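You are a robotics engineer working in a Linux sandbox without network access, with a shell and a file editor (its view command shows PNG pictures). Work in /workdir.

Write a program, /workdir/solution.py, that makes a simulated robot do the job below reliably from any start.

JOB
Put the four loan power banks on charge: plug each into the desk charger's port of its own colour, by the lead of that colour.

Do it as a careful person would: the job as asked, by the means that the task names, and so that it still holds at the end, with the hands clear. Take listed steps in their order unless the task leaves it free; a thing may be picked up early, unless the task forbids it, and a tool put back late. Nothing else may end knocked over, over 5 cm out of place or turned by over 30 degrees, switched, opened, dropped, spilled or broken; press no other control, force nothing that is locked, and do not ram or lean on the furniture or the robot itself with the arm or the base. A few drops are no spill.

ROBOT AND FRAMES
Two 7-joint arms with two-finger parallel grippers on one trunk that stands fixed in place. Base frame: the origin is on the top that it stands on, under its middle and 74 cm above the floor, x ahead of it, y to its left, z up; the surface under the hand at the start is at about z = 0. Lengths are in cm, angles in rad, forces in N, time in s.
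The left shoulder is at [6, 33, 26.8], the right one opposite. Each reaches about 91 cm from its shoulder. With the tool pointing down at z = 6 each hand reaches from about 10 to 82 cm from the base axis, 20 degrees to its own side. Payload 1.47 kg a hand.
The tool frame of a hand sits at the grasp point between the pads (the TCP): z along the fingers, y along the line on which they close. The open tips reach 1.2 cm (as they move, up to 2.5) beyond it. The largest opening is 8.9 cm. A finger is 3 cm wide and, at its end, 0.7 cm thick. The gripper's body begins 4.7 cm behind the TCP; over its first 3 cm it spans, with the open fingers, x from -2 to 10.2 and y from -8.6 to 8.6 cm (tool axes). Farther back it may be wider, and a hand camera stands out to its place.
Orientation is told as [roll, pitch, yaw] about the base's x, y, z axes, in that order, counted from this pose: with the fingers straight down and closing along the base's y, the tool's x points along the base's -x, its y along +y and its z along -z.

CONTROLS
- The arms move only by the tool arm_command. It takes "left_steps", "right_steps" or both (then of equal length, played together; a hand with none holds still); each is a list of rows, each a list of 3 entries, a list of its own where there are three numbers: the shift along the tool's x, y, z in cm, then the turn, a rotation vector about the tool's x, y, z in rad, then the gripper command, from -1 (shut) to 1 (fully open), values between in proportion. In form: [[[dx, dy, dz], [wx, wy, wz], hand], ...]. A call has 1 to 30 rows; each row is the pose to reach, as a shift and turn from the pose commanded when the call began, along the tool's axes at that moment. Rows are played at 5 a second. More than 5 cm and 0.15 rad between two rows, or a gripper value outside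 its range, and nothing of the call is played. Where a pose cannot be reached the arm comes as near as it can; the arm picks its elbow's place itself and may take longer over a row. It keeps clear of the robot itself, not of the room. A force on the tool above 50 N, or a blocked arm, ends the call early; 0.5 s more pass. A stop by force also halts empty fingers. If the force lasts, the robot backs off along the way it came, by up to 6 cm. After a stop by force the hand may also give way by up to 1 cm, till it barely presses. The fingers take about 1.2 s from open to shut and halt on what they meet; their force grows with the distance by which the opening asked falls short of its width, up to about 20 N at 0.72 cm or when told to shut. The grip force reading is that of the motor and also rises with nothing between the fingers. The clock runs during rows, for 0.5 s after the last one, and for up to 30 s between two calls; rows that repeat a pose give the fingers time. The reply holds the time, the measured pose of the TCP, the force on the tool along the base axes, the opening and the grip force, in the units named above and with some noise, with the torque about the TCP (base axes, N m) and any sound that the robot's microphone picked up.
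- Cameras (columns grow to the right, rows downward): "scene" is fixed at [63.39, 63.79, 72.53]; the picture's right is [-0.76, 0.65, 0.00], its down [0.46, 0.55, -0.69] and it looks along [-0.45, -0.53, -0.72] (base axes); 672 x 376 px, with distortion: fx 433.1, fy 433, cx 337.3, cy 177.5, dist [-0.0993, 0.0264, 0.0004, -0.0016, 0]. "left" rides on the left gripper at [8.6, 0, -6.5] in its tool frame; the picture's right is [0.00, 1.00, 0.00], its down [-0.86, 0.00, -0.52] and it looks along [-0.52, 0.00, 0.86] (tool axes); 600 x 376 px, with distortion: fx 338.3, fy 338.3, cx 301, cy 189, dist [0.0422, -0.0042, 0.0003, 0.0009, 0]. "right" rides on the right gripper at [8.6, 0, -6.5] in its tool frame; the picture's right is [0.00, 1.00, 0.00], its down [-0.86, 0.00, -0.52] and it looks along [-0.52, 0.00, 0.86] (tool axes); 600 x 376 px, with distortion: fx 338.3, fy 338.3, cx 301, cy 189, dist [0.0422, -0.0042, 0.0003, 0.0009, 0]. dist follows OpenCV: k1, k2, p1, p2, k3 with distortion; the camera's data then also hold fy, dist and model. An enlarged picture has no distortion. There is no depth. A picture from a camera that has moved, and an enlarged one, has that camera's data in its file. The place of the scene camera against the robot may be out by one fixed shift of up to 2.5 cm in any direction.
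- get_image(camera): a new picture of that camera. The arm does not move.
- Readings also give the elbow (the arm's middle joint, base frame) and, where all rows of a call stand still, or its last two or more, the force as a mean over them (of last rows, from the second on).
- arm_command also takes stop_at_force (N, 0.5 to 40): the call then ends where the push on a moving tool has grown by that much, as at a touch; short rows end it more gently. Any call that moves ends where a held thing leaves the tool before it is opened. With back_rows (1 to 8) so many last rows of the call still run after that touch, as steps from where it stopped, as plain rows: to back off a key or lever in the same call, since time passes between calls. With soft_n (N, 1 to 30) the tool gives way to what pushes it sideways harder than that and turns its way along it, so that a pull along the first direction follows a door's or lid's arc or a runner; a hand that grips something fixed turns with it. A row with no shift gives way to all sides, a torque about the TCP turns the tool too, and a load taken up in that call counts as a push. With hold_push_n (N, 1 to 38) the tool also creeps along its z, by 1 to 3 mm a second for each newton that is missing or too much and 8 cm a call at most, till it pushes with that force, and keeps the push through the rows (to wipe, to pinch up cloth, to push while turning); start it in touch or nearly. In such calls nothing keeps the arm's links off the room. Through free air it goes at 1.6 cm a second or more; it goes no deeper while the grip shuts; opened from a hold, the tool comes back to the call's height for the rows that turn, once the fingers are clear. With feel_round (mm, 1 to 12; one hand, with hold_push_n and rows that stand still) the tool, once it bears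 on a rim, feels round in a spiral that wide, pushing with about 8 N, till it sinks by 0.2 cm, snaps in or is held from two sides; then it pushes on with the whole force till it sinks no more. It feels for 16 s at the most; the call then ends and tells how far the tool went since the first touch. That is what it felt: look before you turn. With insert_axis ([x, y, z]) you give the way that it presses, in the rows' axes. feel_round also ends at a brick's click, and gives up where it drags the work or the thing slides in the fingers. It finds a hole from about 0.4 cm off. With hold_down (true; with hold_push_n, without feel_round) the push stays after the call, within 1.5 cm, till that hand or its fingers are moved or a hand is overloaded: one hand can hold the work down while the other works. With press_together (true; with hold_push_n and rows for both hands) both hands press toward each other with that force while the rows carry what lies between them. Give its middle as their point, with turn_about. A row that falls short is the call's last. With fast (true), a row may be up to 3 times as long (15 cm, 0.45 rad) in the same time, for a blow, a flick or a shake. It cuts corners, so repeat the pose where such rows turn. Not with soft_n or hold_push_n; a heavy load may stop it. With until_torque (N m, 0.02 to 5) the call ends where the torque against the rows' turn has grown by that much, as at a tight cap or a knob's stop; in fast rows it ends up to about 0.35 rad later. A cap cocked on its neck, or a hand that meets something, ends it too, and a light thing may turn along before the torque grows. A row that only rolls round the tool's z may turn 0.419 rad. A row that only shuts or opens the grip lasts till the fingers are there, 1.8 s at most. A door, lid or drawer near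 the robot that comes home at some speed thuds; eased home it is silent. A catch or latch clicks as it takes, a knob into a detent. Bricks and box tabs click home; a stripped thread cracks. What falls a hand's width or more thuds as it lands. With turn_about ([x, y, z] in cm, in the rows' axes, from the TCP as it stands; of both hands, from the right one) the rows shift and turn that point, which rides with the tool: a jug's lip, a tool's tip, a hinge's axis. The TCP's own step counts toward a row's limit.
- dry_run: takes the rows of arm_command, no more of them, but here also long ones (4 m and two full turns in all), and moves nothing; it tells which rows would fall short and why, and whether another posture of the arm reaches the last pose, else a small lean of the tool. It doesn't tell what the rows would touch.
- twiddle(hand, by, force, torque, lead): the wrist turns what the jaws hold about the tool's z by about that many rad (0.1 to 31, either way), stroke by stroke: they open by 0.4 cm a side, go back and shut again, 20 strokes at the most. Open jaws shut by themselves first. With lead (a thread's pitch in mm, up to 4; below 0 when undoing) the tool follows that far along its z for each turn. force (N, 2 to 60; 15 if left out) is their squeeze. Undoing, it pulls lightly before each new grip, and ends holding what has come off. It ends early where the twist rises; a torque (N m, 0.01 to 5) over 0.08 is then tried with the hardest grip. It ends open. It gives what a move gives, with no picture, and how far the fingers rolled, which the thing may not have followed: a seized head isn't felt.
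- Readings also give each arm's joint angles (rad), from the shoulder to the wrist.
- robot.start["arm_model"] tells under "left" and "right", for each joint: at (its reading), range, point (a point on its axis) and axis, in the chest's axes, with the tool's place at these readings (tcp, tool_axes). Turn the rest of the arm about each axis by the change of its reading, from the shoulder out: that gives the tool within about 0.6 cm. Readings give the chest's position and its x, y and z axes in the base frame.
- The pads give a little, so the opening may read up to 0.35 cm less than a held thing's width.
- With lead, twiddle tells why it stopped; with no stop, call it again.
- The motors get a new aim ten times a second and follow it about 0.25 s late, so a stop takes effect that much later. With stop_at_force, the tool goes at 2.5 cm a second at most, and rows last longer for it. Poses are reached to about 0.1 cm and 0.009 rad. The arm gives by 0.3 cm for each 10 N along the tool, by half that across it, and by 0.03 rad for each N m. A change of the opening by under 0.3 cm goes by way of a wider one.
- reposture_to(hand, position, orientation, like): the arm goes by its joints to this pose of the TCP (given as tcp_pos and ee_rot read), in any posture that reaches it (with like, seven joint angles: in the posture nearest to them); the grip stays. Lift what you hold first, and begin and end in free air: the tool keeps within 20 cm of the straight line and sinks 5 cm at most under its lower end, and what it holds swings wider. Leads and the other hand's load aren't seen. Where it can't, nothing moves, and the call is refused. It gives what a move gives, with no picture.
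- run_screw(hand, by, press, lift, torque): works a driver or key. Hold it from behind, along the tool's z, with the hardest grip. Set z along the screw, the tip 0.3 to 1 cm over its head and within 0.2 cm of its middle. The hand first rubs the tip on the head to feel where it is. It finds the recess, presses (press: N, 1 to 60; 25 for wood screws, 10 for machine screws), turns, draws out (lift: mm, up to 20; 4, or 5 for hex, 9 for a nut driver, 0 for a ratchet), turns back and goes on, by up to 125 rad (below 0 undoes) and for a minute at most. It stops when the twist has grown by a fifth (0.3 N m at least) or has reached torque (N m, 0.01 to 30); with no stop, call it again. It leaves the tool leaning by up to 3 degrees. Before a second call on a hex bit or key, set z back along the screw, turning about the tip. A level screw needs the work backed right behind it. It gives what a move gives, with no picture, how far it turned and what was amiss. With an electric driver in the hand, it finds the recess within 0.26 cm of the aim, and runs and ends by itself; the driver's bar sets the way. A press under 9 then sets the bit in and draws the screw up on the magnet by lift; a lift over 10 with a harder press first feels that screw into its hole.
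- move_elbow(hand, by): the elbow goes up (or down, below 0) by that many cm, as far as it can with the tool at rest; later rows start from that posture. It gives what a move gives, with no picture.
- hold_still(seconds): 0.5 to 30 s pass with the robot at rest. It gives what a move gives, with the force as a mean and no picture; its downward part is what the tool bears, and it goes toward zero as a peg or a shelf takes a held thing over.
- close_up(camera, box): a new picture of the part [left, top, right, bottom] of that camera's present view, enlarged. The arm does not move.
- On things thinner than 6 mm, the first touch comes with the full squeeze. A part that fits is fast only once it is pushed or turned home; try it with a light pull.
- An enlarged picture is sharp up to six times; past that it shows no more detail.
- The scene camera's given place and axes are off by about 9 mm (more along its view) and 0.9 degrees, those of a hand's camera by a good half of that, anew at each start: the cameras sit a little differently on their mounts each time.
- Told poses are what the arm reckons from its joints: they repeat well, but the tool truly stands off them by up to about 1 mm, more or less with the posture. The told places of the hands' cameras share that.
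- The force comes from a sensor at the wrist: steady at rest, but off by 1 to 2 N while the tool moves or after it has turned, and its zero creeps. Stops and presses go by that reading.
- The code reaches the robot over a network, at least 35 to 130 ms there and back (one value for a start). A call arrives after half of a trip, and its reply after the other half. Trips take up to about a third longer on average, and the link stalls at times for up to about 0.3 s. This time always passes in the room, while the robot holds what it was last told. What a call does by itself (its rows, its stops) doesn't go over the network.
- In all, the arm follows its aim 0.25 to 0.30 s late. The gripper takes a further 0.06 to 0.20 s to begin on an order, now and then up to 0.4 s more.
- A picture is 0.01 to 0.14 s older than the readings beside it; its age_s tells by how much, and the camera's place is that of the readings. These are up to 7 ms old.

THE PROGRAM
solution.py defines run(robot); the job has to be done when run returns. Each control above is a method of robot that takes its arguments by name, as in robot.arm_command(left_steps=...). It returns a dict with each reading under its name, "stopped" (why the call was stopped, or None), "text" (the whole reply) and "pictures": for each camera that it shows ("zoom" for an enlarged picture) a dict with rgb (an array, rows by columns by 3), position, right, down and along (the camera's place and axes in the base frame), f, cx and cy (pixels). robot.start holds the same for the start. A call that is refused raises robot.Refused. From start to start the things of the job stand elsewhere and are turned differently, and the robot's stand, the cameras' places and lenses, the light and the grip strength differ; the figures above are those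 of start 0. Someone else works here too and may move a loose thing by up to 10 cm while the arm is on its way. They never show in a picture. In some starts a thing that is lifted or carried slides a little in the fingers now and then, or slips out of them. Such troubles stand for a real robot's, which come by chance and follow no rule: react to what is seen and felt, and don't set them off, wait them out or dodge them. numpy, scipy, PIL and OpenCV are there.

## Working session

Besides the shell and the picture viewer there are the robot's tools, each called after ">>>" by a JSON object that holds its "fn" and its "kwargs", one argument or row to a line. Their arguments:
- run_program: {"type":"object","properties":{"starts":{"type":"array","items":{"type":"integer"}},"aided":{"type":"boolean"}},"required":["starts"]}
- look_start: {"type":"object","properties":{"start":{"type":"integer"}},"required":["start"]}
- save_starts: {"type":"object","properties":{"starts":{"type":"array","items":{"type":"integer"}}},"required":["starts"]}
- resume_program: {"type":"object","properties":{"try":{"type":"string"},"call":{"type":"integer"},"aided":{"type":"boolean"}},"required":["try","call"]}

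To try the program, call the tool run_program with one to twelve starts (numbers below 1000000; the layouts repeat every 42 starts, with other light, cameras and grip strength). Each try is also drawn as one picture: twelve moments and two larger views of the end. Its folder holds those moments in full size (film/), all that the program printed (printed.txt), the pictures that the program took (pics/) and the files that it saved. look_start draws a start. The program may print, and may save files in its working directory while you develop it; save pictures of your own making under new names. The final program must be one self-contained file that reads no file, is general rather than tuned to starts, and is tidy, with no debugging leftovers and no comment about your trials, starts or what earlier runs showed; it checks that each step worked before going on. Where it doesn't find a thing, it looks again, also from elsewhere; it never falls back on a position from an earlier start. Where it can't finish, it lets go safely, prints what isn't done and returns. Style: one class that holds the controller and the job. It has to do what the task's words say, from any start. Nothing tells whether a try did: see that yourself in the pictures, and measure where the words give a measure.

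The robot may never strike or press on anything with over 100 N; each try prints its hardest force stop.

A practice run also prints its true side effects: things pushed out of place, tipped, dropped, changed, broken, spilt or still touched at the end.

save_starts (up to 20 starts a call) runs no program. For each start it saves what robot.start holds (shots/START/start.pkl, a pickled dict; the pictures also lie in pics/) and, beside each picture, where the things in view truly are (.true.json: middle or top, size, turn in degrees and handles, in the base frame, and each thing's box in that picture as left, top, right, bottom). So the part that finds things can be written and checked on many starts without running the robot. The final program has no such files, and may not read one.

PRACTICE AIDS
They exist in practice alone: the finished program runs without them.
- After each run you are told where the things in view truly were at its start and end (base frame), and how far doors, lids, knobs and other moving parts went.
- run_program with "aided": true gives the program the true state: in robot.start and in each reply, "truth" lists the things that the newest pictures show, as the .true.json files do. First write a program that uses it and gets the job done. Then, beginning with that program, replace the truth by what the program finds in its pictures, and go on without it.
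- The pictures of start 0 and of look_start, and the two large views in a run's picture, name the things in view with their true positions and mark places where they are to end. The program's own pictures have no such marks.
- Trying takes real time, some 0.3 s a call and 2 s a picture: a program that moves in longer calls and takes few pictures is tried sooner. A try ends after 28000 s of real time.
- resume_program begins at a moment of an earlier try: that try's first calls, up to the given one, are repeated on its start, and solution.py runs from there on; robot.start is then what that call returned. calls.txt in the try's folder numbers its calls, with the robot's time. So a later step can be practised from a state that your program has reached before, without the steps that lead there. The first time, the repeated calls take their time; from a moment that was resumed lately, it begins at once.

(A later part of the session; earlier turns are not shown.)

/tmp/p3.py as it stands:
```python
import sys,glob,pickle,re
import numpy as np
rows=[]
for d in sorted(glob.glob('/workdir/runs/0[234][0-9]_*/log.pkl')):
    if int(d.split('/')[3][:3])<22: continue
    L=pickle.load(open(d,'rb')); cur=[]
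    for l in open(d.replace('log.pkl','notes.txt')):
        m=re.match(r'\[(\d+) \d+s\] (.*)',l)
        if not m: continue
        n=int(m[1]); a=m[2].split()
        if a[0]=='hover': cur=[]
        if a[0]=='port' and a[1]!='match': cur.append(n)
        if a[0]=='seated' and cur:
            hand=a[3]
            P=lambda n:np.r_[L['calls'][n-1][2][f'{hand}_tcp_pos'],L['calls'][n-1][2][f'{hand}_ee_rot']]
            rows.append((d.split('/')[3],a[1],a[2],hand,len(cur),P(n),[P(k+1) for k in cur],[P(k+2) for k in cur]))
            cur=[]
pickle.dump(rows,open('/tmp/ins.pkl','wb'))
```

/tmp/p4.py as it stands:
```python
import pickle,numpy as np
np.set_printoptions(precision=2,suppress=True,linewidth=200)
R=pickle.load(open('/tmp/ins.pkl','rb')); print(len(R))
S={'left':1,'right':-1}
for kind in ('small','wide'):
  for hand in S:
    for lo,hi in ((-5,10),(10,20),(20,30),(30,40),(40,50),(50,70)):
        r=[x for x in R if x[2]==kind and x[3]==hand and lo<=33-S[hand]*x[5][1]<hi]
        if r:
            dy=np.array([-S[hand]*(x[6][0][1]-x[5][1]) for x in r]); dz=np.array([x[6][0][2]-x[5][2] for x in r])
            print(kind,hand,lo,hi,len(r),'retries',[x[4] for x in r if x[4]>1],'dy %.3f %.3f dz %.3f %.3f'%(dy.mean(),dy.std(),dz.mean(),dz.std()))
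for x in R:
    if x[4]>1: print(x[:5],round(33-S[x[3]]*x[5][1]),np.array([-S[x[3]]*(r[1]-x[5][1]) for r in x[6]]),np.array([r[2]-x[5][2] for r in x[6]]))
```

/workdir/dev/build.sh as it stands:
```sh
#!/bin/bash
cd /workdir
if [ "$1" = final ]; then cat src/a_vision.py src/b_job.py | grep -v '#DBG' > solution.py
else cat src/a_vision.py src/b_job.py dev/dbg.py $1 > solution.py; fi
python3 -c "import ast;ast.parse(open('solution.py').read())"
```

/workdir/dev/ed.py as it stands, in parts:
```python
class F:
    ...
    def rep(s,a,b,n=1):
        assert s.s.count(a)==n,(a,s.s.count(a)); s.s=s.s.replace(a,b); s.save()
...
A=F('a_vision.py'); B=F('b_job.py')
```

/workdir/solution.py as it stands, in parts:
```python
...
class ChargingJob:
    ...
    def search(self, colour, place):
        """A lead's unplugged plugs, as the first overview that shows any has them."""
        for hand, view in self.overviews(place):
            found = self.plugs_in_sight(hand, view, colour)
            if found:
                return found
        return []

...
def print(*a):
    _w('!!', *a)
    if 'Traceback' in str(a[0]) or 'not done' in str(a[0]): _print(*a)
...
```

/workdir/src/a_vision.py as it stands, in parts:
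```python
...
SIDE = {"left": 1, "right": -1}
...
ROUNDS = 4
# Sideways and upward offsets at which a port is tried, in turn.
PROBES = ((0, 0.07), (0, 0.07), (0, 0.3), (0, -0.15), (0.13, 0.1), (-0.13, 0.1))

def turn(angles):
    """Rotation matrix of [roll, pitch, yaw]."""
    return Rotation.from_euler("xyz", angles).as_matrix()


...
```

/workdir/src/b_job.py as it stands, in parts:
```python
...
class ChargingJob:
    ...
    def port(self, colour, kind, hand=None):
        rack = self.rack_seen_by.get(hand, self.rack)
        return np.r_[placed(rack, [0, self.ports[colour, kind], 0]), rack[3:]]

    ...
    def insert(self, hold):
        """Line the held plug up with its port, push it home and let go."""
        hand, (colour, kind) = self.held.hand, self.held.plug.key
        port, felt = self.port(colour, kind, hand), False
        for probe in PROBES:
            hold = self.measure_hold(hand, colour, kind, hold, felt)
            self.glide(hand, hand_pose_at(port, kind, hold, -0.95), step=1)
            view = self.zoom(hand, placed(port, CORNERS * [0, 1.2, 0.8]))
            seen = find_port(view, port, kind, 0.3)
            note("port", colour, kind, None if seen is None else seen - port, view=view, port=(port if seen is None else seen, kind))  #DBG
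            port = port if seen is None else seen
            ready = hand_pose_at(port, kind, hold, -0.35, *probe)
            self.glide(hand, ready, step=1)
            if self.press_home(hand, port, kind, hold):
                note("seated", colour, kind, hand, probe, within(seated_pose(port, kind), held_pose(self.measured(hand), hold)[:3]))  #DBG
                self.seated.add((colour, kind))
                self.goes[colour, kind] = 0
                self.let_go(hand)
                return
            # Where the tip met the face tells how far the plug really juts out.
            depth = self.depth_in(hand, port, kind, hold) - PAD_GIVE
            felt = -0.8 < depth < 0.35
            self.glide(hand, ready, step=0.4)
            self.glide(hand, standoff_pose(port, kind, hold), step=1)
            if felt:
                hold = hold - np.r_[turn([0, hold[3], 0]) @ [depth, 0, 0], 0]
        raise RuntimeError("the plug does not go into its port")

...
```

```bash
cd /workdir && PYTHONPATH=dev python3 - <<'E'
from ed import *
A.rep('''# Sideways and upward offsets at which a port is tried, in turn.
PROBES = ((0, 0.07), (0, 0.07), (0, 0.3), (0, -0.15), (0.13, 0.1), (-0.13, 0.1))''',
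'''# Offsets, to the hand's own side and upward, at which a port is tried in turn.
PROBES = ((0, 0.07), (0, 0.07), (0.1, 0.07), (0, 0.3), (0, -0.15), (-0.13, 0.1))''')
B.rep('''        for probe in PROBES:
''','''        # An arm that reaches across swerves outward as it pushes, so it aims a little short.
        short = 0.001 * (self.shoulder[hand][1] - port[1])
        for aside, up in PROBES:
''')
B.rep("-0.35, *probe)","-0.35, short + aside * SIDE[hand], up)")
B.rep("hand, probe, within","hand, (aside, up), within")
E
dev/build.sh; grep -n "probe" src/b_job.py dev/story.py | head
```

```text
(no output)
```

>>> {"fn": "run_program", "kwargs": {
  "starts": [355,357,381,428,443,376,342,403,408,437,387,388],
  "aided": true
}}

```text
start 355: the program ran to its end; ended at 436 s after 358 calls; force stops 0; side effects: none; picture: runs/039_start355/film.png
truly, at the start (base frame, cm): blue charging lead middle [32.1, 57.3, 0.2]; wide blue plug middle [43.8, 54.6, 0.5], turned -118.0 degrees; small blue plug middle [40.9, 49.4, 0.4], turned -118.0 degrees; red charging lead middle [34.1, 19.0, 0.2]; wide red plug middle [31.1, 30.8, 0.5], turned 2.0 degrees; small red plug middle [37.1, 30.3, 0.4], turned -2.0 degrees; yellow charging lead middle [33.6, 7.5, 0.3]; wide yellow plug middle [33.1, -4.2, 0.5], turned 166.0 degrees; small yellow plug middle [27.5, -2.9, 0.4], turned 166.0 degrees; green charging lead middle [35.4, -33.0, 0.2]; wide green plug middle [47.4, -33.5, 0.5], turned -107.0 degrees; small green plug middle [45.5, -39.1, 0.4], turned -107.0 degrees
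truly, at the end (base frame, cm): blue charging lead middle [30.3, -0.1, 1.8]; wide blue plug middle [41.8, 4.9, 4.2], turned -90.0 degrees; small blue plug middle [41.6, -4.5, 4.2], turned -90.0 degrees; red charging lead middle [35.4, 21.5, 2.7]; wide red plug middle [41.8, 11.7, 4.2], turned -90.0 degrees; small red plug middle [41.6, 33.5, 4.2], turned -90.0 degrees; yellow charging lead middle [33.9, 23.5, 2.0]; wide yellow plug middle [41.8, 15.1, 4.2], turned -90.0 degrees; small yellow plug middle [41.6, 24.5, 4.2], turned -90.0 degrees; green charging lead middle [30.7, -2.5, 1.6]; wide green plug middle [41.8, 8.3, 4.2], turned -90.0 degrees; small green plug middle [41.6, -13.5, 4.2], turned -90.0 degrees
seated 8 real 678 cpu 20

start 357: the program ran to its end; ended at 455 s after 364 calls; force stops 0; side effects: none; picture: runs/039_start357/film.png
truly, at the start (base frame, cm): blue charging lead middle [44.4, 49.2, 0.2]; wide blue plug middle [55.3, 54.1, 0.5], turned -80.0 degrees; small blue plug middle [56.1, 48.1, 0.4], turned -80.0 degrees; red charging lead middle [34.6, 14.4, 0.2]; wide red plug middle [28.8, 24.9, 0.5], turned 14.0 degrees; small red plug middle [34.7, 26.2, 0.4], turned 14.0 degrees; yellow charging lead middle [34.3, 7.2, 0.4]; wide yellow plug middle [39.2, 0.6, 0.5], turned 149.0 degrees; small yellow plug middle [34.1, 3.8, 0.4], turned 149.0 degrees; green charging lead middle [33.0, -23.0, 0.2]; wide green plug middle [44.5, -26.5, 0.5], turned -122.0 degrees; small green plug middle [41.2, -31.5, 0.4], turned -122.0 degrees
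truly, at the end (base frame, cm): blue charging lead middle [30.3, -0.2, 1.8]; wide blue plug middle [41.8, 4.9, 4.2], turned -90.0 degrees; small blue plug middle [41.6, -4.5, 4.2], turned -90.0 degrees; red charging lead middle [34.2, 19.9, 2.3]; wide red plug middle [41.8, 11.7, 4.2], turned -90.0 degrees; small red plug middle [41.6, 33.5, 4.2], turned -90.0 degrees; yellow charging lead middle [35.7, 18.2, 2.7]; wide yellow plug middle [41.8, 15.1, 4.2], turned -90.0 degrees; small yellow plug middle [41.6, 24.5, 4.2], turned -90.0 degrees; green charging lead middle [30.7, -2.5, 1.6]; wide green plug middle [41.8, 8.3, 4.2], turned -90.0 degrees; small green plug middle [41.6, -13.5, 4.1], turned -90.0 degrees
seated 8 real 713 cpu 18

start 381: the program ran to its end; ended at 436 s after 365 calls; force stops 0; side effects: none; picture: runs/039_start381/film.png
truly, at the start (base frame, cm): blue charging lead middle [39.9, 36.7, 0.2]; wide blue plug middle [49.9, 43.3, 0.5], turned -71.0 degrees; small blue plug middle [51.7, 37.5, 0.4], turned -71.0 degrees; red charging lead middle [33.4, 0.3, 0.3]; wide red plug middle [28.4, 11.1, 0.5], turned 12.0 degrees; small red plug middle [34.3, 12.1, 0.4], turned 12.0 degrees; yellow charging lead middle [32.9, -10.3, 0.3]; wide yellow plug middle [39.6, -20.5, 0.5], turned -159.0 degrees; small yellow plug middle [33.8, -21.8, 0.4], turned -164.0 degrees; green charging lead middle [36.4, -40.1, 0.2]; wide green plug middle [48.4, -39.7, 0.5], turned -103.0 degrees; small green plug middle [46.9, -45.5, 0.4], turned -103.0 degrees
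truly, at the end (base frame, cm): blue charging lead middle [30.3, -10.1, 1.8]; wide blue plug middle [41.8, -5.1, 4.2], turned -90.0 degrees; small blue plug middle [41.6, -14.5, 4.2], turned -90.0 degrees; red charging lead middle [35.4, 10.1, 2.4]; wide red plug middle [41.8, 1.7, 4.2], turned -90.0 degrees; small red plug middle [41.6, 23.5, 4.2], turned -90.0 degrees; yellow charging lead middle [34.5, 9.4, 2.1]; wide yellow plug middle [41.8, 5.1, 4.2], turned -90.0 degrees; small yellow plug middle [41.6, 14.5, 4.2], turned -90.0 degrees; green charging lead middle [30.7, -12.5, 1.6]; wide green plug middle [41.8, -1.7, 4.2], turned -90.0 degrees; small green plug middle [41.6, -23.5, 4.2], turned -90.0 degrees
seated 8 real 670 cpu 17

start 428: the program ran to its end; ended at 454 s after 346 calls; force stops 0; side effects: none; picture: runs/039_start428/film.png
truly, at the start (base frame, cm): blue charging lead middle [43.1, 47.6, 0.2]; wide blue plug middle [54.8, 45.2, 0.5], turned -116.0 degrees; small blue plug middle [52.1, 39.9, 0.4], turned -116.0 degrees; red charging lead middle [14.4, 7.9, 0.2]; wide red plug middle [18.8, 19.1, 0.5], turned -36.0 degrees; small red plug middle [23.5, 15.4, 0.4], turned -36.0 degrees; yellow charging lead middle [35.9, -13.0, 0.2]; wide yellow plug middle [37.6, -25.4, 0.5], turned 164.0 degrees; small yellow plug middle [31.9, -23.5, 0.4], turned 164.0 degrees; green charging lead middle [23.3, -49.4, 0.2]; wide green plug middle [32.0, -41.2, 0.5], turned -61.0 degrees; small green plug middle [34.7, -46.6, 0.4], turned -61.0 degrees
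truly, at the end (base frame, cm): blue charging lead middle [30.3, -10.1, 1.8]; wide blue plug middle [41.8, -5.1, 4.2], turned -90.0 degrees; small blue plug middle [41.6, -14.5, 4.2], turned -90.0 degrees; red charging lead middle [34.8, 8.7, 2.6]; wide red plug middle [41.8, 1.7, 4.2], turned -90.0 degrees; small red plug middle [41.6, 23.5, 4.2], turned -90.0 degrees; yellow charging lead middle [32.2, 9.9, 2.1]; wide yellow plug middle [41.8, 5.1, 4.2], turned -90.0 degrees; small yellow plug middle [41.6, 14.5, 4.2], turned -90.0 degrees; green charging lead middle [30.7, -12.5, 1.6]; wide green plug middle [41.8, -1.7, 4.2], turned -90.0 degrees; small green plug middle [41.6, -23.5, 4.2], turned -90.0 degrees
seated 8 real 645 cpu 16

start 443: the program ran to its end; ended at 407 s after 352 calls; force stops 0; side effects: none; picture: runs/039_start443/film.png
truly, at the start (base frame, cm): blue charging lead middle [24.6, 37.5, 0.2]; wide blue plug middle [36.3, 35.2, 0.5], turned -116.0 degrees; small blue plug middle [33.6, 29.9, 0.4], turned -116.0 degrees; red charging lead middle [32.9, 6.1, 0.2]; wide red plug middle [26.2, 16.0, 0.5], turned 20.0 degrees; small red plug middle [31.9, 17.8, 0.4], turned 20.0 degrees; yellow charging lead middle [36.1, -13.4, 0.2]; wide yellow plug middle [37.4, -26.0, 0.5], turned 157.0 degrees; small yellow plug middle [31.9, -23.5, 0.4], turned 157.0 degrees; green charging lead middle [23.7, -34.8, 0.2]; wide green plug middle [35.6, -33.4, 0.5], turned -98.0 degrees; small green plug middle [34.6, -39.3, 0.4], turned -98.0 degrees
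truly, at the end (base frame, cm): blue charging lead middle [30.3, -10.2, 1.8]; wide blue plug middle [41.8, -5.1, 4.2], turned -90.0 degrees; small blue plug middle [41.6, -14.5, 4.2], turned -90.0 degrees; red charging lead middle [34.3, 9.7, 2.2]; wide red plug middle [41.8, 1.7, 4.2], turned -90.0 degrees; small red plug middle [41.6, 23.5, 4.2], turned -90.0 degrees; yellow charging lead middle [32.2, 9.3, 2.2]; wide yellow plug middle [41.8, 5.1, 4.2], turned -90.0 degrees; small yellow plug middle [41.6, 14.5, 4.2], turned -90.0 degrees; green charging lead middle [30.7, -12.5, 1.6]; wide green plug middle [41.8, -1.7, 4.2], turned -90.0 degrees; small green plug middle [41.6, -23.5, 4.2], turned -90.0 degrees
seated 8 real 607 cpu 15

start 376: the program ran to its end; ended at 430 s after 356 calls; force stops 0; side effects: none; picture: runs/039_start376/film.png
truly, at the start (base frame, cm): blue charging lead middle [29.8, 37.6, 0.2]; wide blue plug middle [40.3, 43.3, 0.5], turned -76.0 degrees; small blue plug middle [41.6, 37.4, 0.4], turned -76.0 degrees; red charging lead middle [32.1, 0.3, 0.2]; wide red plug middle [25.7, 10.4, 0.5], turned 18.0 degrees; small red plug middle [31.4, 12.1, 0.4], turned 18.0 degrees; yellow charging lead middle [36.3, 0.0, 0.4]; wide yellow plug middle [33.6, -12.8, 0.5], turned 149.0 degrees; small yellow plug middle [28.5, -9.6, 0.4], turned 149.0 degrees; green charging lead middle [32.0, -37.2, 0.2]; wide green plug middle [43.6, -34.5, 0.5], turned -92.0 degrees; small green plug middle [43.3, -40.5, 0.4], turned -92.0 degrees
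truly, at the end (base frame, cm): blue charging lead middle [30.3, -10.1, 1.8]; wide blue plug middle [41.8, -5.1, 4.2], turned -90.0 degrees; small blue plug middle [41.6, -14.5, 4.2], turned -90.0 degrees; red charging lead middle [37.8, 11.4, 2.6]; wide red plug middle [41.8, 1.7, 4.2], turned -90.0 degrees; small red plug middle [41.6, 23.5, 4.2], turned -90.0 degrees; yellow charging lead middle [33.6, 14.6, 1.9]; wide yellow plug middle [41.8, 5.1, 4.2], turned -90.0 degrees; small yellow plug middle [41.6, 14.5, 4.2], turned -90.0 degrees; green charging lead middle [30.7, -12.5, 1.6]; wide green plug middle [41.8, -1.7, 4.2], turned -90.0 degrees; small green plug middle [41.6, -23.5, 4.2], turned -90.0 degrees
seated 8 real 644 cpu 17

start 342: the program ran to its end; ended at 375 s after 325 calls; force stops 0; side effects: none; picture: runs/039_start342/film.png
truly, at the start (base frame, cm): blue charging lead middle [27.5, 49.9, 0.2]; wide blue plug middle [39.4, 49.5, 0.5], turned -107.0 degrees; small blue plug middle [37.5, 43.8, 0.4], turned -107.0 degrees; red charging lead middle [18.3, 4.6, 0.2]; wide red plug middle [21.1, 16.3, 0.5], turned -28.0 degrees; small red plug middle [26.3, 13.3, 0.4], turned -28.0 degrees; yellow charging lead middle [33.9, -0.9, 0.2]; wide yellow plug middle [29.5, -12.0, 0.5], turned 144.0 degrees; small yellow plug middle [24.8, -8.3, 0.4], turned 144.0 degrees; green charging lead middle [22.3, -33.0, 0.2]; wide green plug middle [34.3, -33.8, 0.5], turned -108.0 degrees; small green plug middle [32.2, -39.4, 0.4], turned -108.0 degrees
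truly, at the end (base frame, cm): blue charging lead middle [30.3, -5.2, 1.8]; wide blue plug middle [41.8, -0.1, 4.2], turned -90.0 degrees; small blue plug middle [41.6, -9.5, 4.2], turned -90.0 degrees; red charging lead middle [34.8, 16.8, 3.4]; wide red plug middle [41.8, 6.7, 4.2], turned -90.0 degrees; small red plug middle [41.6, 28.5, 4.2], turned -90.0 degrees; yellow charging lead middle [35.1, 13.8, 3.8]; wide yellow plug middle [41.8, 10.1, 4.2], turned -90.0 degrees; small yellow plug middle [41.6, 19.5, 4.2], turned -90.0 degrees; green charging lead middle [30.7, -7.5, 1.6]; wide green plug middle [41.8, 3.3, 4.2], turned -90.0 degrees; small green plug middle [41.6, -18.5, 4.2], turned -90.0 degrees
seated 8 real 579 cpu 16

start 403: the program ran to its end; ended at 385 s after 334 calls; force stops 0; side effects: none; picture: runs/039_start403/film.png
truly, at the start (base frame, cm): blue charging lead middle [29.6, 39.1, 0.2]; wide blue plug middle [39.3, 46.1, 0.5], turned -69.0 degrees; small blue plug middle [41.3, 40.4, 0.4], turned -69.0 degrees; red charging lead middle [26.2, 10.5, 0.3]; wide red plug middle [25.9, 22.5, 0.5], turned -13.0 degrees; small red plug middle [31.7, 20.9, 0.4], turned -13.0 degrees; yellow charging lead middle [31.2, 4.5, 0.3]; wide yellow plug middle [32.2, -7.4, 0.5], turned 170.0 degrees; small yellow plug middle [26.3, -6.2, 0.4], turned 170.0 degrees; green charging lead middle [26.3, -27.5, 0.2]; wide green plug middle [38.0, -30.0, 0.5], turned -117.0 degrees; small green plug middle [35.1, -35.3, 0.4], turned -117.0 degrees
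truly, at the end (base frame, cm): blue charging lead middle [30.3, -10.0, 1.8]; wide blue plug middle [41.8, -5.1, 4.2], turned -90.0 degrees; small blue plug middle [41.6, -14.5, 4.2], turned -90.0 degrees; red charging lead middle [34.7, 8.7, 2.5]; wide red plug middle [41.8, 1.7, 4.2], turned -90.0 degrees; small red plug middle [41.6, 23.5, 4.2], turned -90.0 degrees; yellow charging lead middle [33.5, 12.4, 2.0]; wide yellow plug middle [41.8, 5.1, 4.2], turned -90.0 degrees; small yellow plug middle [41.6, 14.5, 4.2], turned -90.0 degrees; green charging lead middle [30.7, -12.4, 1.6]; wide green plug middle [41.8, -1.7, 4.2], turned -90.0 degrees; small green plug middle [41.6, -23.5, 4.2], turned -90.0 degrees
seated 8 real 596 cpu 16

start 408: the program ran to its end; ended at 430 s after 357 calls; force stops 0; side effects: none; picture: runs/039_start408/film.png
truly, at the start (base frame, cm): blue charging lead middle [42.7, 43.3, 0.2]; wide blue plug middle [54.6, 44.5, 0.5], turned -99.0 degrees; small blue plug middle [53.5, 38.6, 0.4], turned -99.0 degrees; red charging lead middle [25.6, 4.3, 0.3]; wide red plug middle [29.6, 15.7, 0.5], turned -33.0 degrees; small red plug middle [34.5, 12.2, 0.4], turned -33.0 degrees; yellow charging lead middle [32.2, -0.9, 0.3]; wide yellow plug middle [29.0, -12.4, 0.5], turned 150.0 degrees; small yellow plug middle [23.8, -9.3, 0.4], turned 150.0 degrees; green charging lead middle [33.7, -50.7, 0.2]; wide green plug middle [41.7, -41.8, 0.5], turned -56.0 degrees; small green plug middle [44.9, -46.9, 0.4], turned -56.0 degrees
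truly, at the end (base frame, cm): blue charging lead middle [30.3, -10.2, 1.8]; wide blue plug middle [41.8, -5.1, 4.2], turned -90.0 degrees; small blue plug middle [41.6, -14.5, 4.2], turned -90.0 degrees; red charging lead middle [34.4, 12.9, 2.5]; wide red plug middle [41.8, 1.7, 4.2], turned -90.0 degrees; small red plug middle [41.6, 23.5, 4.2], turned -90.0 degrees; yellow charging lead middle [32.7, 11.2, 2.2]; wide yellow plug middle [41.8, 5.1, 4.2], turned -90.0 degrees; small yellow plug middle [41.6, 14.5, 4.2], turned -90.0 degrees; green charging lead middle [30.7, -12.5, 1.6]; wide green plug middle [41.8, -1.7, 4.2], turned -90.0 degrees; small green plug middle [41.6, -23.5, 4.2], turned -90.0 degrees
seated 8 real 637 cpu 18

start 437: the program ran to its end; ended at 386 s after 325 calls; force stops 0; side effects: none; picture: runs/039_start437/film.png
truly, at the start (base frame, cm): blue charging lead middle [36.3, 44.5, 0.2]; wide blue plug middle [48.3, 43.3, 0.5], turned -110.0 degrees; small blue plug middle [46.0, 37.8, 0.4], turned -110.0 degrees; red charging lead middle [23.8, 11.3, 0.2]; wide red plug middle [27.6, 22.7, 0.5], turned -33.0 degrees; small red plug middle [32.5, 19.3, 0.4], turned -33.0 degrees; yellow charging lead middle [29.8, -9.5, 0.2]; wide yellow plug middle [26.3, -21.0, 0.5], turned 148.0 degrees; small yellow plug middle [21.2, -17.7, 0.4], turned 148.0 degrees; green charging lead middle [26.5, -38.4, 0.2]; wide green plug middle [38.3, -40.5, 0.5], turned -115.0 degrees; small green plug middle [35.7, -45.9, 0.4], turned -115.0 degrees
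truly, at the end (base frame, cm): blue charging lead middle [30.3, -10.1, 1.8]; wide blue plug middle [41.8, -5.1, 4.2], turned -90.0 degrees; small blue plug middle [41.6, -14.5, 4.2], turned -90.0 degrees; red charging lead middle [34.9, 8.4, 2.7]; wide red plug middle [41.8, 1.7, 4.2], turned -90.0 degrees; small red plug middle [41.6, 23.5, 4.2], turned -90.0 degrees; yellow charging lead middle [32.5, 11.2, 2.1]; wide yellow plug middle [41.8, 5.1, 4.2], turned -90.0 degrees; small yellow plug middle [41.6, 14.5, 4.2], turned -90.0 degrees; green charging lead middle [30.7, -12.6, 1.7]; wide green plug middle [41.8, -1.7, 4.2], turned -90.0 degrees; small green plug middle [41.6, -23.5, 4.2], turned -90.0 degrees
seated 8 real 591 cpu 16

start 387: the program ran to its end; ended at 529 s after 425 calls; force stops 0; side effects: none; picture: runs/039_start387/film.png
truly, at the start (base frame, cm): blue charging lead middle [42.2, 36.4, 0.2]; wide blue plug middle [52.4, 42.0, 0.5], turned -70.0 degrees; small blue plug middle [54.3, 36.3, 0.4], turned -70.0 degrees; red charging lead middle [34.0, -2.5, 0.2]; wide red plug middle [30.8, 5.6, 0.5], turned 35.0 degrees; small red plug middle [35.8, 9.0, 0.4], turned 35.0 degrees; yellow charging lead middle [36.8, -14.2, 0.2]; wide yellow plug middle [37.4, -27.0, 0.5], turned 147.0 degrees; small yellow plug middle [32.4, -23.7, 0.4], turned 147.0 degrees; green charging lead middle [33.0, -37.3, 0.2]; wide green plug middle [43.8, -32.1, 0.5], turned -79.0 degrees; small green plug middle [44.8, -38.0, 0.4], turned -79.0 degrees
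truly, at the end (base frame, cm): blue charging lead middle [30.3, -9.2, 1.8]; wide blue plug middle [41.8, -5.1, 4.2], turned -90.0 degrees; small blue plug middle [41.6, -14.5, 4.2], turned -90.0 degrees; red charging lead middle [35.9, 10.5, 2.4]; wide red plug middle [41.8, 1.7, 4.2], turned -90.0 degrees; small red plug middle [41.6, 23.5, 4.2], turned -90.0 degrees; yellow charging lead middle [32.5, 9.6, 2.0]; wide yellow plug middle [41.8, 5.1, 4.2], turned -90.0 degrees; small yellow plug middle [41.6, 14.5, 4.2], turned -90.0 degrees; green charging lead middle [30.7, -12.8, 1.6]; wide green plug middle [41.8, -1.7, 4.2], turned -90.0 degrees; small green plug middle [41.6, -23.5, 4.2], turned -90.0 degrees
seated 8 real 741 cpu 19

start 388: the program ran to its end; ended at 438 s after 366 calls; force stops 0; side effects: none; picture: runs/039_start388/film.png
truly, at the start (base frame, cm): blue charging lead middle [28.6, 41.8, 0.2]; wide blue plug middle [40.5, 40.8, 0.5], turned -110.0 degrees; small blue plug middle [38.3, 35.2, 0.4], turned -110.0 degrees; red charging lead middle [31.5, 7.5, 0.2]; wide red plug middle [25.5, 18.1, 0.5], turned 11.0 degrees; small red plug middle [32.2, 19.3, 0.4], turned 19.0 degrees; yellow charging lead middle [34.8, 2.6, 0.4]; wide yellow plug middle [38.2, -7.8, 0.5], turned -177.0 degrees; small yellow plug middle [32.9, -9.7, 0.4], turned -179.0 degrees; green charging lead middle [34.3, -40.3, 0.2]; wide green plug middle [45.8, -43.5, 0.5], turned -120.0 degrees; small green plug middle [42.6, -48.6, 0.4], turned -120.0 degrees
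truly, at the end (base frame, cm): blue charging lead middle [30.3, -10.1, 1.8]; wide blue plug middle [41.8, -5.1, 4.2], turned -90.0 degrees; small blue plug middle [41.6, -14.6, 4.2], turned -90.0 degrees; red charging lead middle [35.1, 10.5, 1.8]; wide red plug middle [41.8, 1.7, 4.2], turned -90.0 degrees; small red plug middle [41.6, 23.5, 4.2], turned -90.0 degrees; yellow charging lead middle [36.0, 13.9, 2.0]; wide yellow plug middle [41.8, 5.1, 4.2], turned -90.0 degrees; small yellow plug middle [41.6, 14.5, 4.2], turned -90.0 degrees; green charging lead middle [30.7, -12.6, 1.6]; wide green plug middle [41.8, -1.7, 4.2], turned -90.0 degrees; small green plug middle [41.6, -23.5, 4.2], turned -90.0 degrees
seated 8 real 693 cpu 17
```

```bash
cd /workdir; cp -r src src_039; grep -h '!!\|STOP\|HEARD' runs/039_*/notes.txt | cut -c1-160 | sort -k3 | uniq -c -f2; python3 /tmp/p3.py; python3 /tmp/p4.py | grep 039; grep -h "check " runs/039_*/notes.txt | awk 'NR%2==0' | python3 -c "
import sys,re,numpy as np
v=[]
for l in sys.stdin:
    m=re.search(r'check (\w+) (\w+) (\S+) \[\s*(\S+)',l)
    if m: v.append((float(m[4]),m[2],m[3]))
v.sort(); print(len(v)); print(v[:6])
"; dev/build.sh final; python3 dev/lint.py; wc solution.py; grep -n "note(\|DBG\|open(\|truth" solution.py; awk 'length>112' solution.py; md5sum solution.py; python3 -c "
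import random; random.seed(); print([random.randrange(1000,1000000) for _ in range(12)])"
```

```text
     12 [325 375s] !! all four power banks are on charge
      1 [144 162s] STOP stopped in row 3 (left hand): the held thing left the tool; the commanded pose is now the measured one
wide right 20 30 20 retries [2] dy -0.008 0.039 dz 0.077 0.050
('039_start355', 'red', 'wide', 'left', 2) 21 [-0.03 -0.01] [-0.04  0.13]
('039_start387', 'green', 'small', 'right', 2) 9 [-0.11 -0.08] [0.16 0.06]
('039_start387', 'blue', 'small', 'left', 2) 47 [-0.03 -0.05] [0.21 0.13]
96
[(0.007, 'wide', '0.0'), (0.008, 'wide', '0.0'), (0.011, 'wide', '0.0'), (0.012, 'small', '0.0'), (0.012, 'wide', '0.0'), (0.012, 'wide', '0.0')]
unused top ['run']
unused methods ['__init__']
unused attrs []
unknown self set()
recover undefined {'reason'}
managed undefined {'reason'}
long []
 1550  9391 77680 solution.py
93dc34752b8afb32330be8a59ce50064  solution.py
[172578, 792918, 324195, 303319, 564216, 171849, 569632, 261191, 265424, 373422, 902622, 456369]
```

>>> {"fn": "run_program", "kwargs": {
  "starts": [172578,792918,324195,303319,564216,171849,569632,261191,265424,373422,902622,456369]
}}

```text
start 172578: the program ran to its end; ended at 384 s after 328 calls; force stops 0; side effects: none; picture: runs/040_start172578/film.png
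truly, at the start (base frame, cm): blue charging lead middle [25.2, 37.8, 0.2]; wide blue plug middle [36.9, 40.2, 0.5], turned -93.0 degrees; small blue plug middle [36.5, 34.3, 0.4], turned -93.0 degrees; red charging lead middle [26.4, 4.7, 0.3]; wide red plug middle [23.6, 16.1, 0.5], turned 0.0 degrees; small red plug middle [29.6, 16.2, 0.4], turned 0.0 degrees; yellow charging lead middle [30.4, -1.3, 0.3]; wide yellow plug middle [39.0, -9.3, 0.5], turned -150.0 degrees; small yellow plug middle [34.0, -12.7, 0.4], turned -147.0 degrees; green charging lead middle [24.6, -42.2, 0.2]; wide green plug middle [35.9, -38.3, 0.5], turned -86.0 degrees; small green plug middle [36.2, -44.3, 0.4], turned -86.0 degrees
truly, at the end (base frame, cm): blue charging lead middle [30.3, -10.1, 1.8]; wide blue plug middle [41.8, -5.1, 4.2], turned -90.0 degrees; small blue plug middle [41.6, -14.5, 4.2], turned -90.0 degrees; red charging lead middle [35.0, 10.4, 1.9]; wide red plug middle [41.8, 1.7, 4.2], turned -90.0 degrees; small red plug middle [41.6, 23.5, 4.2], turned -90.0 degrees; yellow charging lead middle [32.3, 9.8, 2.8]; wide yellow plug middle [41.8, 5.1, 4.2], turned -90.0 degrees; small yellow plug middle [41.6, 14.5, 4.2], turned -90.0 degrees; green charging lead middle [30.7, -12.5, 1.6]; wide green plug middle [41.8, -1.7, 4.2], turned -90.0 degrees; small green plug middle [41.6, -23.5, 4.2], turned -90.0 degrees
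all four power banks are on charge

start 792918: the program ran to its end; ended at 554 s after 425 calls; force stops 0; side effects: none; picture: runs/040_start792918/film.png
truly, at the start (base frame, cm): blue charging lead middle [25.2, 37.8, 0.2]; wide blue plug middle [36.9, 40.2, 0.5], turned -93.0 degrees; small blue plug middle [36.5, 34.3, 0.4], turned -93.0 degrees; red charging lead middle [26.4, 4.7, 0.3]; wide red plug middle [23.6, 16.1, 0.5], turned 0.0 degrees; small red plug middle [29.6, 16.2, 0.4], turned 0.0 degrees; yellow charging lead middle [30.4, -1.3, 0.3]; wide yellow plug middle [39.0, -9.3, 0.5], turned -150.0 degrees; small yellow plug middle [34.0, -12.7, 0.4], turned -147.0 degrees; green charging lead middle [24.6, -42.2, 0.2]; wide green plug middle [35.9, -38.3, 0.5], turned -86.0 degrees; small green plug middle [36.2, -44.3, 0.4], turned -86.0 degrees
truly, at the end (base frame, cm): blue charging lead middle [30.3, -10.1, 1.8]; wide blue plug middle [41.8, -5.1, 4.2], turned -90.0 degrees; small blue plug middle [41.6, -14.5, 4.2], turned -90.0 degrees; red charging lead middle [34.6, 10.0, 2.0]; wide red plug middle [41.8, 1.7, 4.2], turned -90.0 degrees; small red plug middle [41.6, 23.5, 4.2], turned -90.0 degrees; yellow charging lead middle [30.2, 11.0, 3.1]; wide yellow plug middle [41.8, 5.1, 4.2], turned 90.0 degrees; small yellow plug middle [41.6, 14.5, 4.2], turned -90.0 degrees; green charging lead middle [30.7, -12.4, 1.6]; wide green plug middle [41.8, -1.7, 4.2], turned -90.0 degrees; small green plug middle [41.6, -23.5, 4.1], turned -90.0 degrees
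attempt yellow failed: the fingertips did not meet the plug
attempt yellow failed: the fingertips did not meet the plug
all four power banks are on charge

start 324195: the program ran to its end; ended at 454 s after 354 calls; force stops 0; side effects: none; picture: runs/040_start324195/film.png
truly, at the start (base frame, cm): blue charging lead middle [40.1, 45.6, 0.2]; wide blue plug middle [52.1, 46.1, 0.5], turned -102.0 degrees; small blue plug middle [50.6, 40.3, 0.4], turned -102.0 degrees; red charging lead middle [31.1, 14.4, 0.2]; wide red plug middle [33.9, 26.0, 0.5], turned -28.0 degrees; small red plug middle [39.1, 23.1, 0.4], turned -28.0 degrees; yellow charging lead middle [34.8, -16.8, 0.2]; wide yellow plug middle [37.6, -28.5, 0.5], turned 179.0 degrees; small yellow plug middle [31.6, -28.2, 0.4], turned 179.0 degrees; green charging lead middle [39.7, -46.8, 0.2]; wide green plug middle [51.1, -43.1, 0.5], turned -87.0 degrees; small green plug middle [51.2, -49.1, 0.4], turned -87.0 degrees
truly, at the end (base frame, cm): blue charging lead middle [30.3, -10.2, 1.8]; wide blue plug middle [41.8, -5.1, 4.2], turned -90.0 degrees; small blue plug middle [41.6, -14.5, 4.2], turned -90.0 degrees; red charging lead middle [34.1, 9.7, 2.4]; wide red plug middle [41.8, 1.7, 4.2], turned -90.0 degrees; small red plug middle [41.6, 23.5, 4.2], turned -90.0 degrees; yellow charging lead middle [32.4, 11.0, 2.0]; wide yellow plug middle [41.8, 5.1, 4.2], turned -90.0 degrees; small yellow plug middle [41.6, 14.5, 4.2], turned -90.0 degrees; green charging lead middle [30.7, -12.4, 1.7]; wide green plug middle [41.8, -1.7, 4.2], turned -90.0 degrees; small green plug middle [41.6, -23.5, 4.2], turned -90.0 degrees
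all four power banks are on charge

start 303319: the program ran to its end; ended at 431 s after 340 calls; force stops 0; side effects: none; picture: runs/040_start303319/film.png
truly, at the start (base frame, cm): blue charging lead middle [21.8, 46.5, 0.2]; wide blue plug middle [31.8, 53.1, 0.5], turned -71.0 degrees; small blue plug middle [33.6, 47.4, 0.4], turned -71.0 degrees; red charging lead middle [39.7, 26.8, 2.5]; wide red plug middle [32.9, 35.7, 0.5], turned 39.0 degrees; small red plug middle [37.7, 39.4, 0.4], turned 39.0 degrees; yellow charging lead middle [29.6, 12.3, 0.2]; wide yellow plug middle [33.7, 1.0, 0.5], turned -175.0 degrees; small yellow plug middle [27.7, 0.6, 0.4], turned -175.0 degrees; green charging lead middle [21.9, -22.7, 0.2]; wide green plug middle [32.5, -17.2, 0.5], turned -77.0 degrees; small green plug middle [33.7, -23.1, 0.4], turned -77.0 degrees
truly, at the end (base frame, cm): blue charging lead middle [30.3, -0.1, 1.8]; wide blue plug middle [41.8, 4.9, 4.2], turned -90.0 degrees; small blue plug middle [41.6, -4.5, 4.2], turned -90.0 degrees; red charging lead middle [31.7, 20.5, 2.8]; wide red plug middle [41.8, 11.7, 4.2], turned -90.0 degrees; small red plug middle [41.6, 33.5, 4.2], turned 90.0 degrees; yellow charging lead middle [32.6, 18.6, 2.2]; wide yellow plug middle [41.8, 15.1, 4.2], turned -90.0 degrees; small yellow plug middle [41.6, 24.5, 4.2], turned -90.0 degrees; green charging lead middle [30.7, -2.4, 1.7]; wide green plug middle [41.8, 8.3, 4.2], turned -90.0 degrees
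all four power banks are on charge

start 564216: the program ran to its end; ended at 462 s after 358 calls; force stops 0; side effects: none; picture: runs/040_start564216/film.png
truly, at the start (base frame, cm): blue charging lead middle [42.7, 43.3, 0.2]; wide blue plug middle [54.6, 44.5, 0.5], turned -99.0 degrees; small blue plug middle [53.5, 38.6, 0.4], turned -99.0 degrees; red charging lead middle [25.6, 4.3, 0.3]; wide red plug middle [29.6, 15.7, 0.5], turned -33.0 degrees; small red plug middle [34.5, 12.2, 0.4], turned -33.0 degrees; yellow charging lead middle [32.2, -0.9, 0.3]; wide yellow plug middle [29.0, -12.4, 0.5], turned 150.0 degrees; small yellow plug middle [23.8, -9.3, 0.4], turned 150.0 degrees; green charging lead middle [33.7, -50.7, 0.2]; wide green plug middle [41.7, -41.8, 0.5], turned -56.0 degrees; small green plug middle [44.9, -46.9, 0.4], turned -56.0 degrees
truly, at the end (base frame, cm): blue charging lead middle [30.3, -10.2, 1.8]; wide blue plug middle [41.8, -5.1, 4.2], turned -90.0 degrees; small blue plug middle [41.6, -14.5, 4.2], turned -90.0 degrees; red charging lead middle [34.4, 12.8, 2.5]; wide red plug middle [41.8, 1.7, 4.2], turned -90.0 degrees; small red plug middle [41.6, 23.5, 4.2], turned -90.0 degrees; yellow charging lead middle [32.7, 11.5, 2.1]; wide yellow plug middle [41.8, 5.1, 4.2], turned -90.0 degrees; small yellow plug middle [41.6, 14.5, 4.2], turned -90.0 degrees; green charging lead middle [30.7, -12.5, 1.7]; wide green plug middle [41.8, -1.7, 4.2], turned -90.0 degrees; small green plug middle [41.6, -23.5, 4.2], turned -90.0 degrees
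all four power banks are on charge

start 171849: the program ran to its end; ended at 431 s after 357 calls; force stops 0; side effects: none; picture: runs/040_start171849/film.png
truly, at the start (base frame, cm): blue charging lead middle [29.3, 32.7, 0.2]; wide blue plug middle [39.4, 39.1, 0.5], turned -73.0 degrees; small blue plug middle [41.0, 33.3, 0.4], turned -73.0 degrees; red charging lead middle [36.2, -0.6, 0.2]; wide red plug middle [30.5, 8.7, 0.5], turned 34.0 degrees; small red plug middle [35.6, 11.9, 0.4], turned 34.0 degrees; yellow charging lead middle [27.0, -11.8, 0.2]; wide yellow plug middle [25.2, -23.6, 0.5], turned 157.0 degrees; small yellow plug middle [19.8, -21.1, 0.4], turned 157.0 degrees; green charging lead middle [36.3, -50.6, 0.2]; wide green plug middle [43.5, -41.0, 0.5], turned -52.0 degrees; small green plug middle [47.1, -45.8, 0.4], turned -52.0 degrees
truly, at the end (base frame, cm): blue charging lead middle [30.3, -15.0, 1.8]; wide blue plug middle [41.8, -10.1, 4.2], turned -90.0 degrees; small blue plug middle [41.6, -19.5, 4.2], turned -90.0 degrees; red charging lead middle [34.8, 5.0, 3.4]; wide red plug middle [41.8, -3.3, 4.2], turned -90.0 degrees; small red plug middle [41.6, 18.5, 4.2], turned -90.0 degrees; yellow charging lead middle [32.5, 6.2, 2.2]; wide yellow plug middle [41.8, 0.1, 4.2], turned -90.0 degrees; small yellow plug middle [41.6, 9.5, 4.2], turned -90.0 degrees; green charging lead middle [30.7, -17.5, 1.7]; wide green plug middle [41.8, -6.7, 4.2], turned -90.0 degrees; small green plug middle [41.6, -28.5, 4.2], turned -90.0 degrees
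all four power banks are on charge

start 569632: the program ran to its end; ended at 456 s after 352 calls; force stops 0; side effects: none; picture: runs/040_start569632/film.png
truly, at the start (base frame, cm): blue charging lead middle [24.5, 32.7, 0.2]; wide blue plug middle [32.0, 42.1, 0.5], turned -53.0 degrees; small blue plug middle [35.5, 37.2, 0.4], turned -53.0 degrees; red charging lead middle [28.8, 12.2, 0.3]; wide red plug middle [19.7, 20.3, 0.5], turned 39.0 degrees; small red plug middle [24.9, 23.2, 0.4], turned 33.0 degrees; yellow charging lead middle [32.4, 1.6, 0.3]; wide yellow plug middle [38.9, -8.4, 0.5], turned -160.0 degrees; small yellow plug middle [33.2, -10.2, 0.4], turned -163.0 degrees; green charging lead middle [36.4, -34.6, 0.2]; wide green plug middle [43.9, -25.3, 0.5], turned -54.0 degrees; small green plug middle [47.4, -30.2, 0.4], turned -54.0 degrees
truly, at the end (base frame, cm): blue charging lead middle [30.3, 0.0, 1.8]; wide blue plug middle [41.8, 4.9, 4.2], turned -90.0 degrees; small blue plug middle [41.6, -4.5, 4.2], turned -90.0 degrees; red charging lead middle [36.4, 20.9, 2.3]; wide red plug middle [41.8, 11.7, 4.2], turned -90.0 degrees; small red plug middle [41.6, 33.5, 4.2], turned -90.0 degrees; yellow charging lead middle [33.8, 23.9, 1.8]; wide yellow plug middle [41.8, 15.1, 4.2], turned -90.0 degrees; small yellow plug middle [41.6, 24.5, 4.2], turned -90.0 degrees; green charging lead middle [30.7, -2.4, 1.7]; wide green plug middle [41.8, 8.3, 4.2], turned -90.0 degrees; small green plug middle [41.6, -13.5, 4.2], turned -90.0 degrees
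all four power banks are on charge

start 261191: the program ran to its end; ended at 440 s after 358 calls; force stops 0; side effects: none; picture: runs/040_start261191/film.png
truly, at the start (base frame, cm): blue charging lead middle [29.0, 27.8, 0.2]; wide blue plug middle [39.8, 33.0, 0.5], turned -79.0 degrees; small blue plug middle [40.8, 27.1, 0.4], turned -79.0 degrees; red charging lead middle [28.5, 1.5, 0.2]; wide red plug middle [29.9, 13.4, 0.5], turned -21.0 degrees; small red plug middle [35.5, 11.0, 0.4], turned -21.0 degrees; yellow charging lead middle [14.8, -8.3, 0.2]; wide yellow plug middle [23.1, -16.9, 0.5], turned -151.0 degrees; small yellow plug middle [17.7, -19.7, 0.4], turned -151.0 degrees; green charging lead middle [31.9, -56.4, 0.2]; wide green plug middle [39.3, -47.0, 0.5], turned -53.0 degrees; small green plug middle [42.8, -51.9, 0.4], turned -53.0 degrees
truly, at the end (base frame, cm): blue charging lead middle [30.3, -14.9, 1.7]; wide blue plug middle [41.8, -10.1, 4.2], turned -90.0 degrees; small blue plug middle [41.6, -19.5, 4.2], turned -90.0 degrees; red charging lead middle [34.4, 7.9, 2.8]; wide red plug middle [41.8, -3.3, 4.2], turned -90.0 degrees; small red plug middle [41.6, 18.5, 4.2], turned -90.0 degrees; yellow charging lead middle [32.4, 3.3, 2.6]; wide yellow plug middle [41.8, 0.1, 4.2], turned -90.0 degrees; small yellow plug middle [41.6, 9.5, 4.2], turned -90.0 degrees; green charging lead middle [36.8, -17.4, 2.6]; wide green plug middle [41.8, -6.7, 4.2], turned -90.0 degrees; small green plug middle [41.6, -28.5, 4.2], turned -90.0 degrees
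all four power banks are on charge

start 265424: the program ran to its end; ended at 432 s after 354 calls; force stops 0; side effects: none; picture: runs/040_start265424/film.png
truly, at the start (base frame, cm): blue charging lead middle [32.1, 40.7, 0.2]; wide blue plug middle [43.8, 43.1, 0.5], turned -93.0 degrees; small blue plug middle [43.3, 37.1, 0.4], turned -93.0 degrees; red charging lead middle [26.3, 2.6, 0.2]; wide red plug middle [27.4, 14.5, 0.5], turned -20.0 degrees; small red plug middle [33.0, 12.3, 0.4], turned -20.0 degrees; yellow charging lead middle [31.5, -5.0, 0.2]; wide yellow plug middle [35.0, -13.7, 0.5], turned 160.0 degrees; small yellow plug middle [29.4, -11.5, 0.4], turned 160.0 degrees; green charging lead middle [39.2, -47.5, 0.2]; wide green plug middle [50.6, -43.9, 0.5], turned -88.0 degrees; small green plug middle [50.7, -50.0, 0.4], turned -88.0 degrees
truly, at the end (base frame, cm): blue charging lead middle [30.3, -15.1, 1.8]; wide blue plug middle [41.8, -10.1, 4.2], turned -90.0 degrees; small blue plug middle [41.6, -19.6, 4.2], turned -90.0 degrees; red charging lead middle [34.4, 8.5, 2.7]; wide red plug middle [41.8, -3.3, 4.2], turned -90.0 degrees; small red plug middle [41.6, 18.5, 4.2], turned -90.0 degrees; yellow charging lead middle [36.7, 5.1, 3.0]; wide yellow plug middle [41.8, 0.1, 4.2], turned -90.0 degrees; small yellow plug middle [41.6, 9.5, 4.2], turned -90.0 degrees; green charging lead middle [30.7, -17.5, 1.7]; wide green plug middle [41.8, -6.7, 4.2], turned -90.0 degrees; small green plug middle [41.6, -28.5, 4.2], turned -90.0 degrees
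all four power banks are on charge

start 373422: the program ran to its end; ended at 419 s after 337 calls; force stops 0; side effects: none; picture: runs/040_start373422/film.png
truly, at the start (base frame, cm): blue charging lead middle [25.2, 37.8, 0.2]; wide blue plug middle [36.9, 40.2, 0.5], turned -93.0 degrees; small blue plug middle [36.5, 34.3, 0.4], turned -93.0 degrees; red charging lead middle [26.4, 4.7, 0.3]; wide red plug middle [23.6, 16.1, 0.5], turned 0.0 degrees; small red plug middle [29.6, 16.2, 0.4], turned 0.0 degrees; yellow charging lead middle [30.4, -1.3, 0.3]; wide yellow plug middle [39.0, -9.3, 0.5], turned -150.0 degrees; small yellow plug middle [34.0, -12.7, 0.4], turned -147.0 degrees; green charging lead middle [24.6, -42.2, 0.2]; wide green plug middle [35.9, -38.3, 0.5], turned -86.0 degrees; small green plug middle [36.2, -44.3, 0.4], turned -86.0 degrees
truly, at the end (base frame, cm): blue charging lead middle [30.3, -10.1, 1.8]; wide blue plug middle [41.8, -5.1, 4.2], turned -90.0 degrees; small blue plug middle [41.6, -14.5, 4.2], turned -90.0 degrees; red charging lead middle [35.0, 10.3, 1.8]; wide red plug middle [41.8, 1.7, 4.2], turned -90.0 degrees; small red plug middle [41.6, 23.5, 4.2], turned -90.0 degrees; yellow charging lead middle [32.2, 10.4, 2.7]; wide yellow plug middle [41.8, 5.1, 4.2], turned -90.0 degrees; small yellow plug middle [41.6, 14.5, 4.2], turned -90.0 degrees; green charging lead middle [30.7, -12.5, 1.7]; wide green plug middle [41.8, -1.7, 4.2], turned -90.0 degrees; small green plug middle [41.6, -23.5, 4.2], turned -90.0 degrees
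all four power banks are on charge

start 902622: the program ran to its end; ended at 408 s after 356 calls; force stops 0; side effects: none; picture: runs/040_start902622/film.png
truly, at the start (base frame, cm): blue charging lead middle [25.2, 37.8, 0.2]; wide blue plug middle [36.9, 40.2, 0.5], turned -93.0 degrees; small blue plug middle [36.5, 34.3, 0.4], turned -93.0 degrees; red charging lead middle [26.4, 4.7, 0.3]; wide red plug middle [23.6, 16.1, 0.5], turned 0.0 degrees; small red plug middle [29.6, 16.2, 0.4], turned 0.0 degrees; yellow charging lead middle [30.4, -1.3, 0.3]; wide yellow plug middle [39.0, -9.3, 0.5], turned -150.0 degrees; small yellow plug middle [34.0, -12.7, 0.4], turned -147.0 degrees; green charging lead middle [24.6, -42.2, 0.2]; wide green plug middle [35.9, -38.3, 0.5], turned -86.0 degrees; small green plug middle [36.2, -44.3, 0.4], turned -86.0 degrees
truly, at the end (base frame, cm): blue charging lead middle [30.3, -10.1, 1.8]; wide blue plug middle [41.8, -5.1, 4.2], turned -90.0 degrees; small blue plug middle [41.6, -14.5, 4.2], turned -90.0 degrees; red charging lead middle [35.0, 10.3, 2.0]; wide red plug middle [41.8, 1.7, 4.2], turned -90.0 degrees; small red plug middle [41.6, 23.5, 4.2], turned -90.0 degrees; yellow charging lead middle [32.4, 9.8, 2.7]; wide yellow plug middle [41.8, 5.1, 4.2], turned -90.0 degrees; small yellow plug middle [41.6, 14.5, 4.2], turned -90.0 degrees; green charging lead middle [30.7, -12.5, 1.6]; wide green plug middle [41.8, -1.7, 4.2], turned -90.0 degrees; small green plug middle [41.6, -23.5, 4.2], turned -90.0 degrees
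all four power banks are on charge

start 456369: the program ran to its end; ended at 443 s after 351 calls; force stops 0; side effects: none; picture: runs/040_start456369/film.png
truly, at the start (base frame, cm): blue charging lead middle [40.1, 45.6, 0.2]; wide blue plug middle [52.1, 46.1, 0.5], turned -102.0 degrees; small blue plug middle [50.6, 40.3, 0.4], turned -102.0 degrees; red charging lead middle [31.1, 14.4, 0.2]; wide red plug middle [33.9, 26.0, 0.5], turned -28.0 degrees; small red plug middle [39.1, 23.1, 0.4], turned -28.0 degrees; yellow charging lead middle [34.8, -16.8, 0.2]; wide yellow plug middle [37.6, -28.5, 0.5], turned 179.0 degrees; small yellow plug middle [31.6, -28.2, 0.4], turned 179.0 degrees; green charging lead middle [39.7, -46.8, 0.2]; wide green plug middle [51.1, -43.1, 0.5], turned -87.0 degrees; small green plug middle [51.2, -49.1, 0.4], turned -87.0 degrees
truly, at the end (base frame, cm): blue charging lead middle [30.3, -10.2, 1.8]; wide blue plug middle [41.8, -5.1, 4.2], turned -90.0 degrees; small blue plug middle [41.6, -14.5, 4.2], turned -90.0 degrees; red charging lead middle [34.1, 9.7, 2.4]; wide red plug middle [41.8, 1.7, 4.2], turned -90.0 degrees; small red plug middle [41.6, 23.5, 4.2], turned -90.0 degrees; yellow charging lead middle [32.3, 10.7, 2.1]; wide yellow plug middle [41.8, 5.1, 4.2], turned -90.0 degrees; small yellow plug middle [41.6, 14.5, 4.2], turned -90.0 degrees; green charging lead middle [30.7, -12.5, 1.7]; wide green plug middle [41.8, -1.7, 4.2], turned -90.0 degrees; small green plug middle [41.6, -23.5, 4.2], turned -90.0 degrees
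all four power banks are on charge
```

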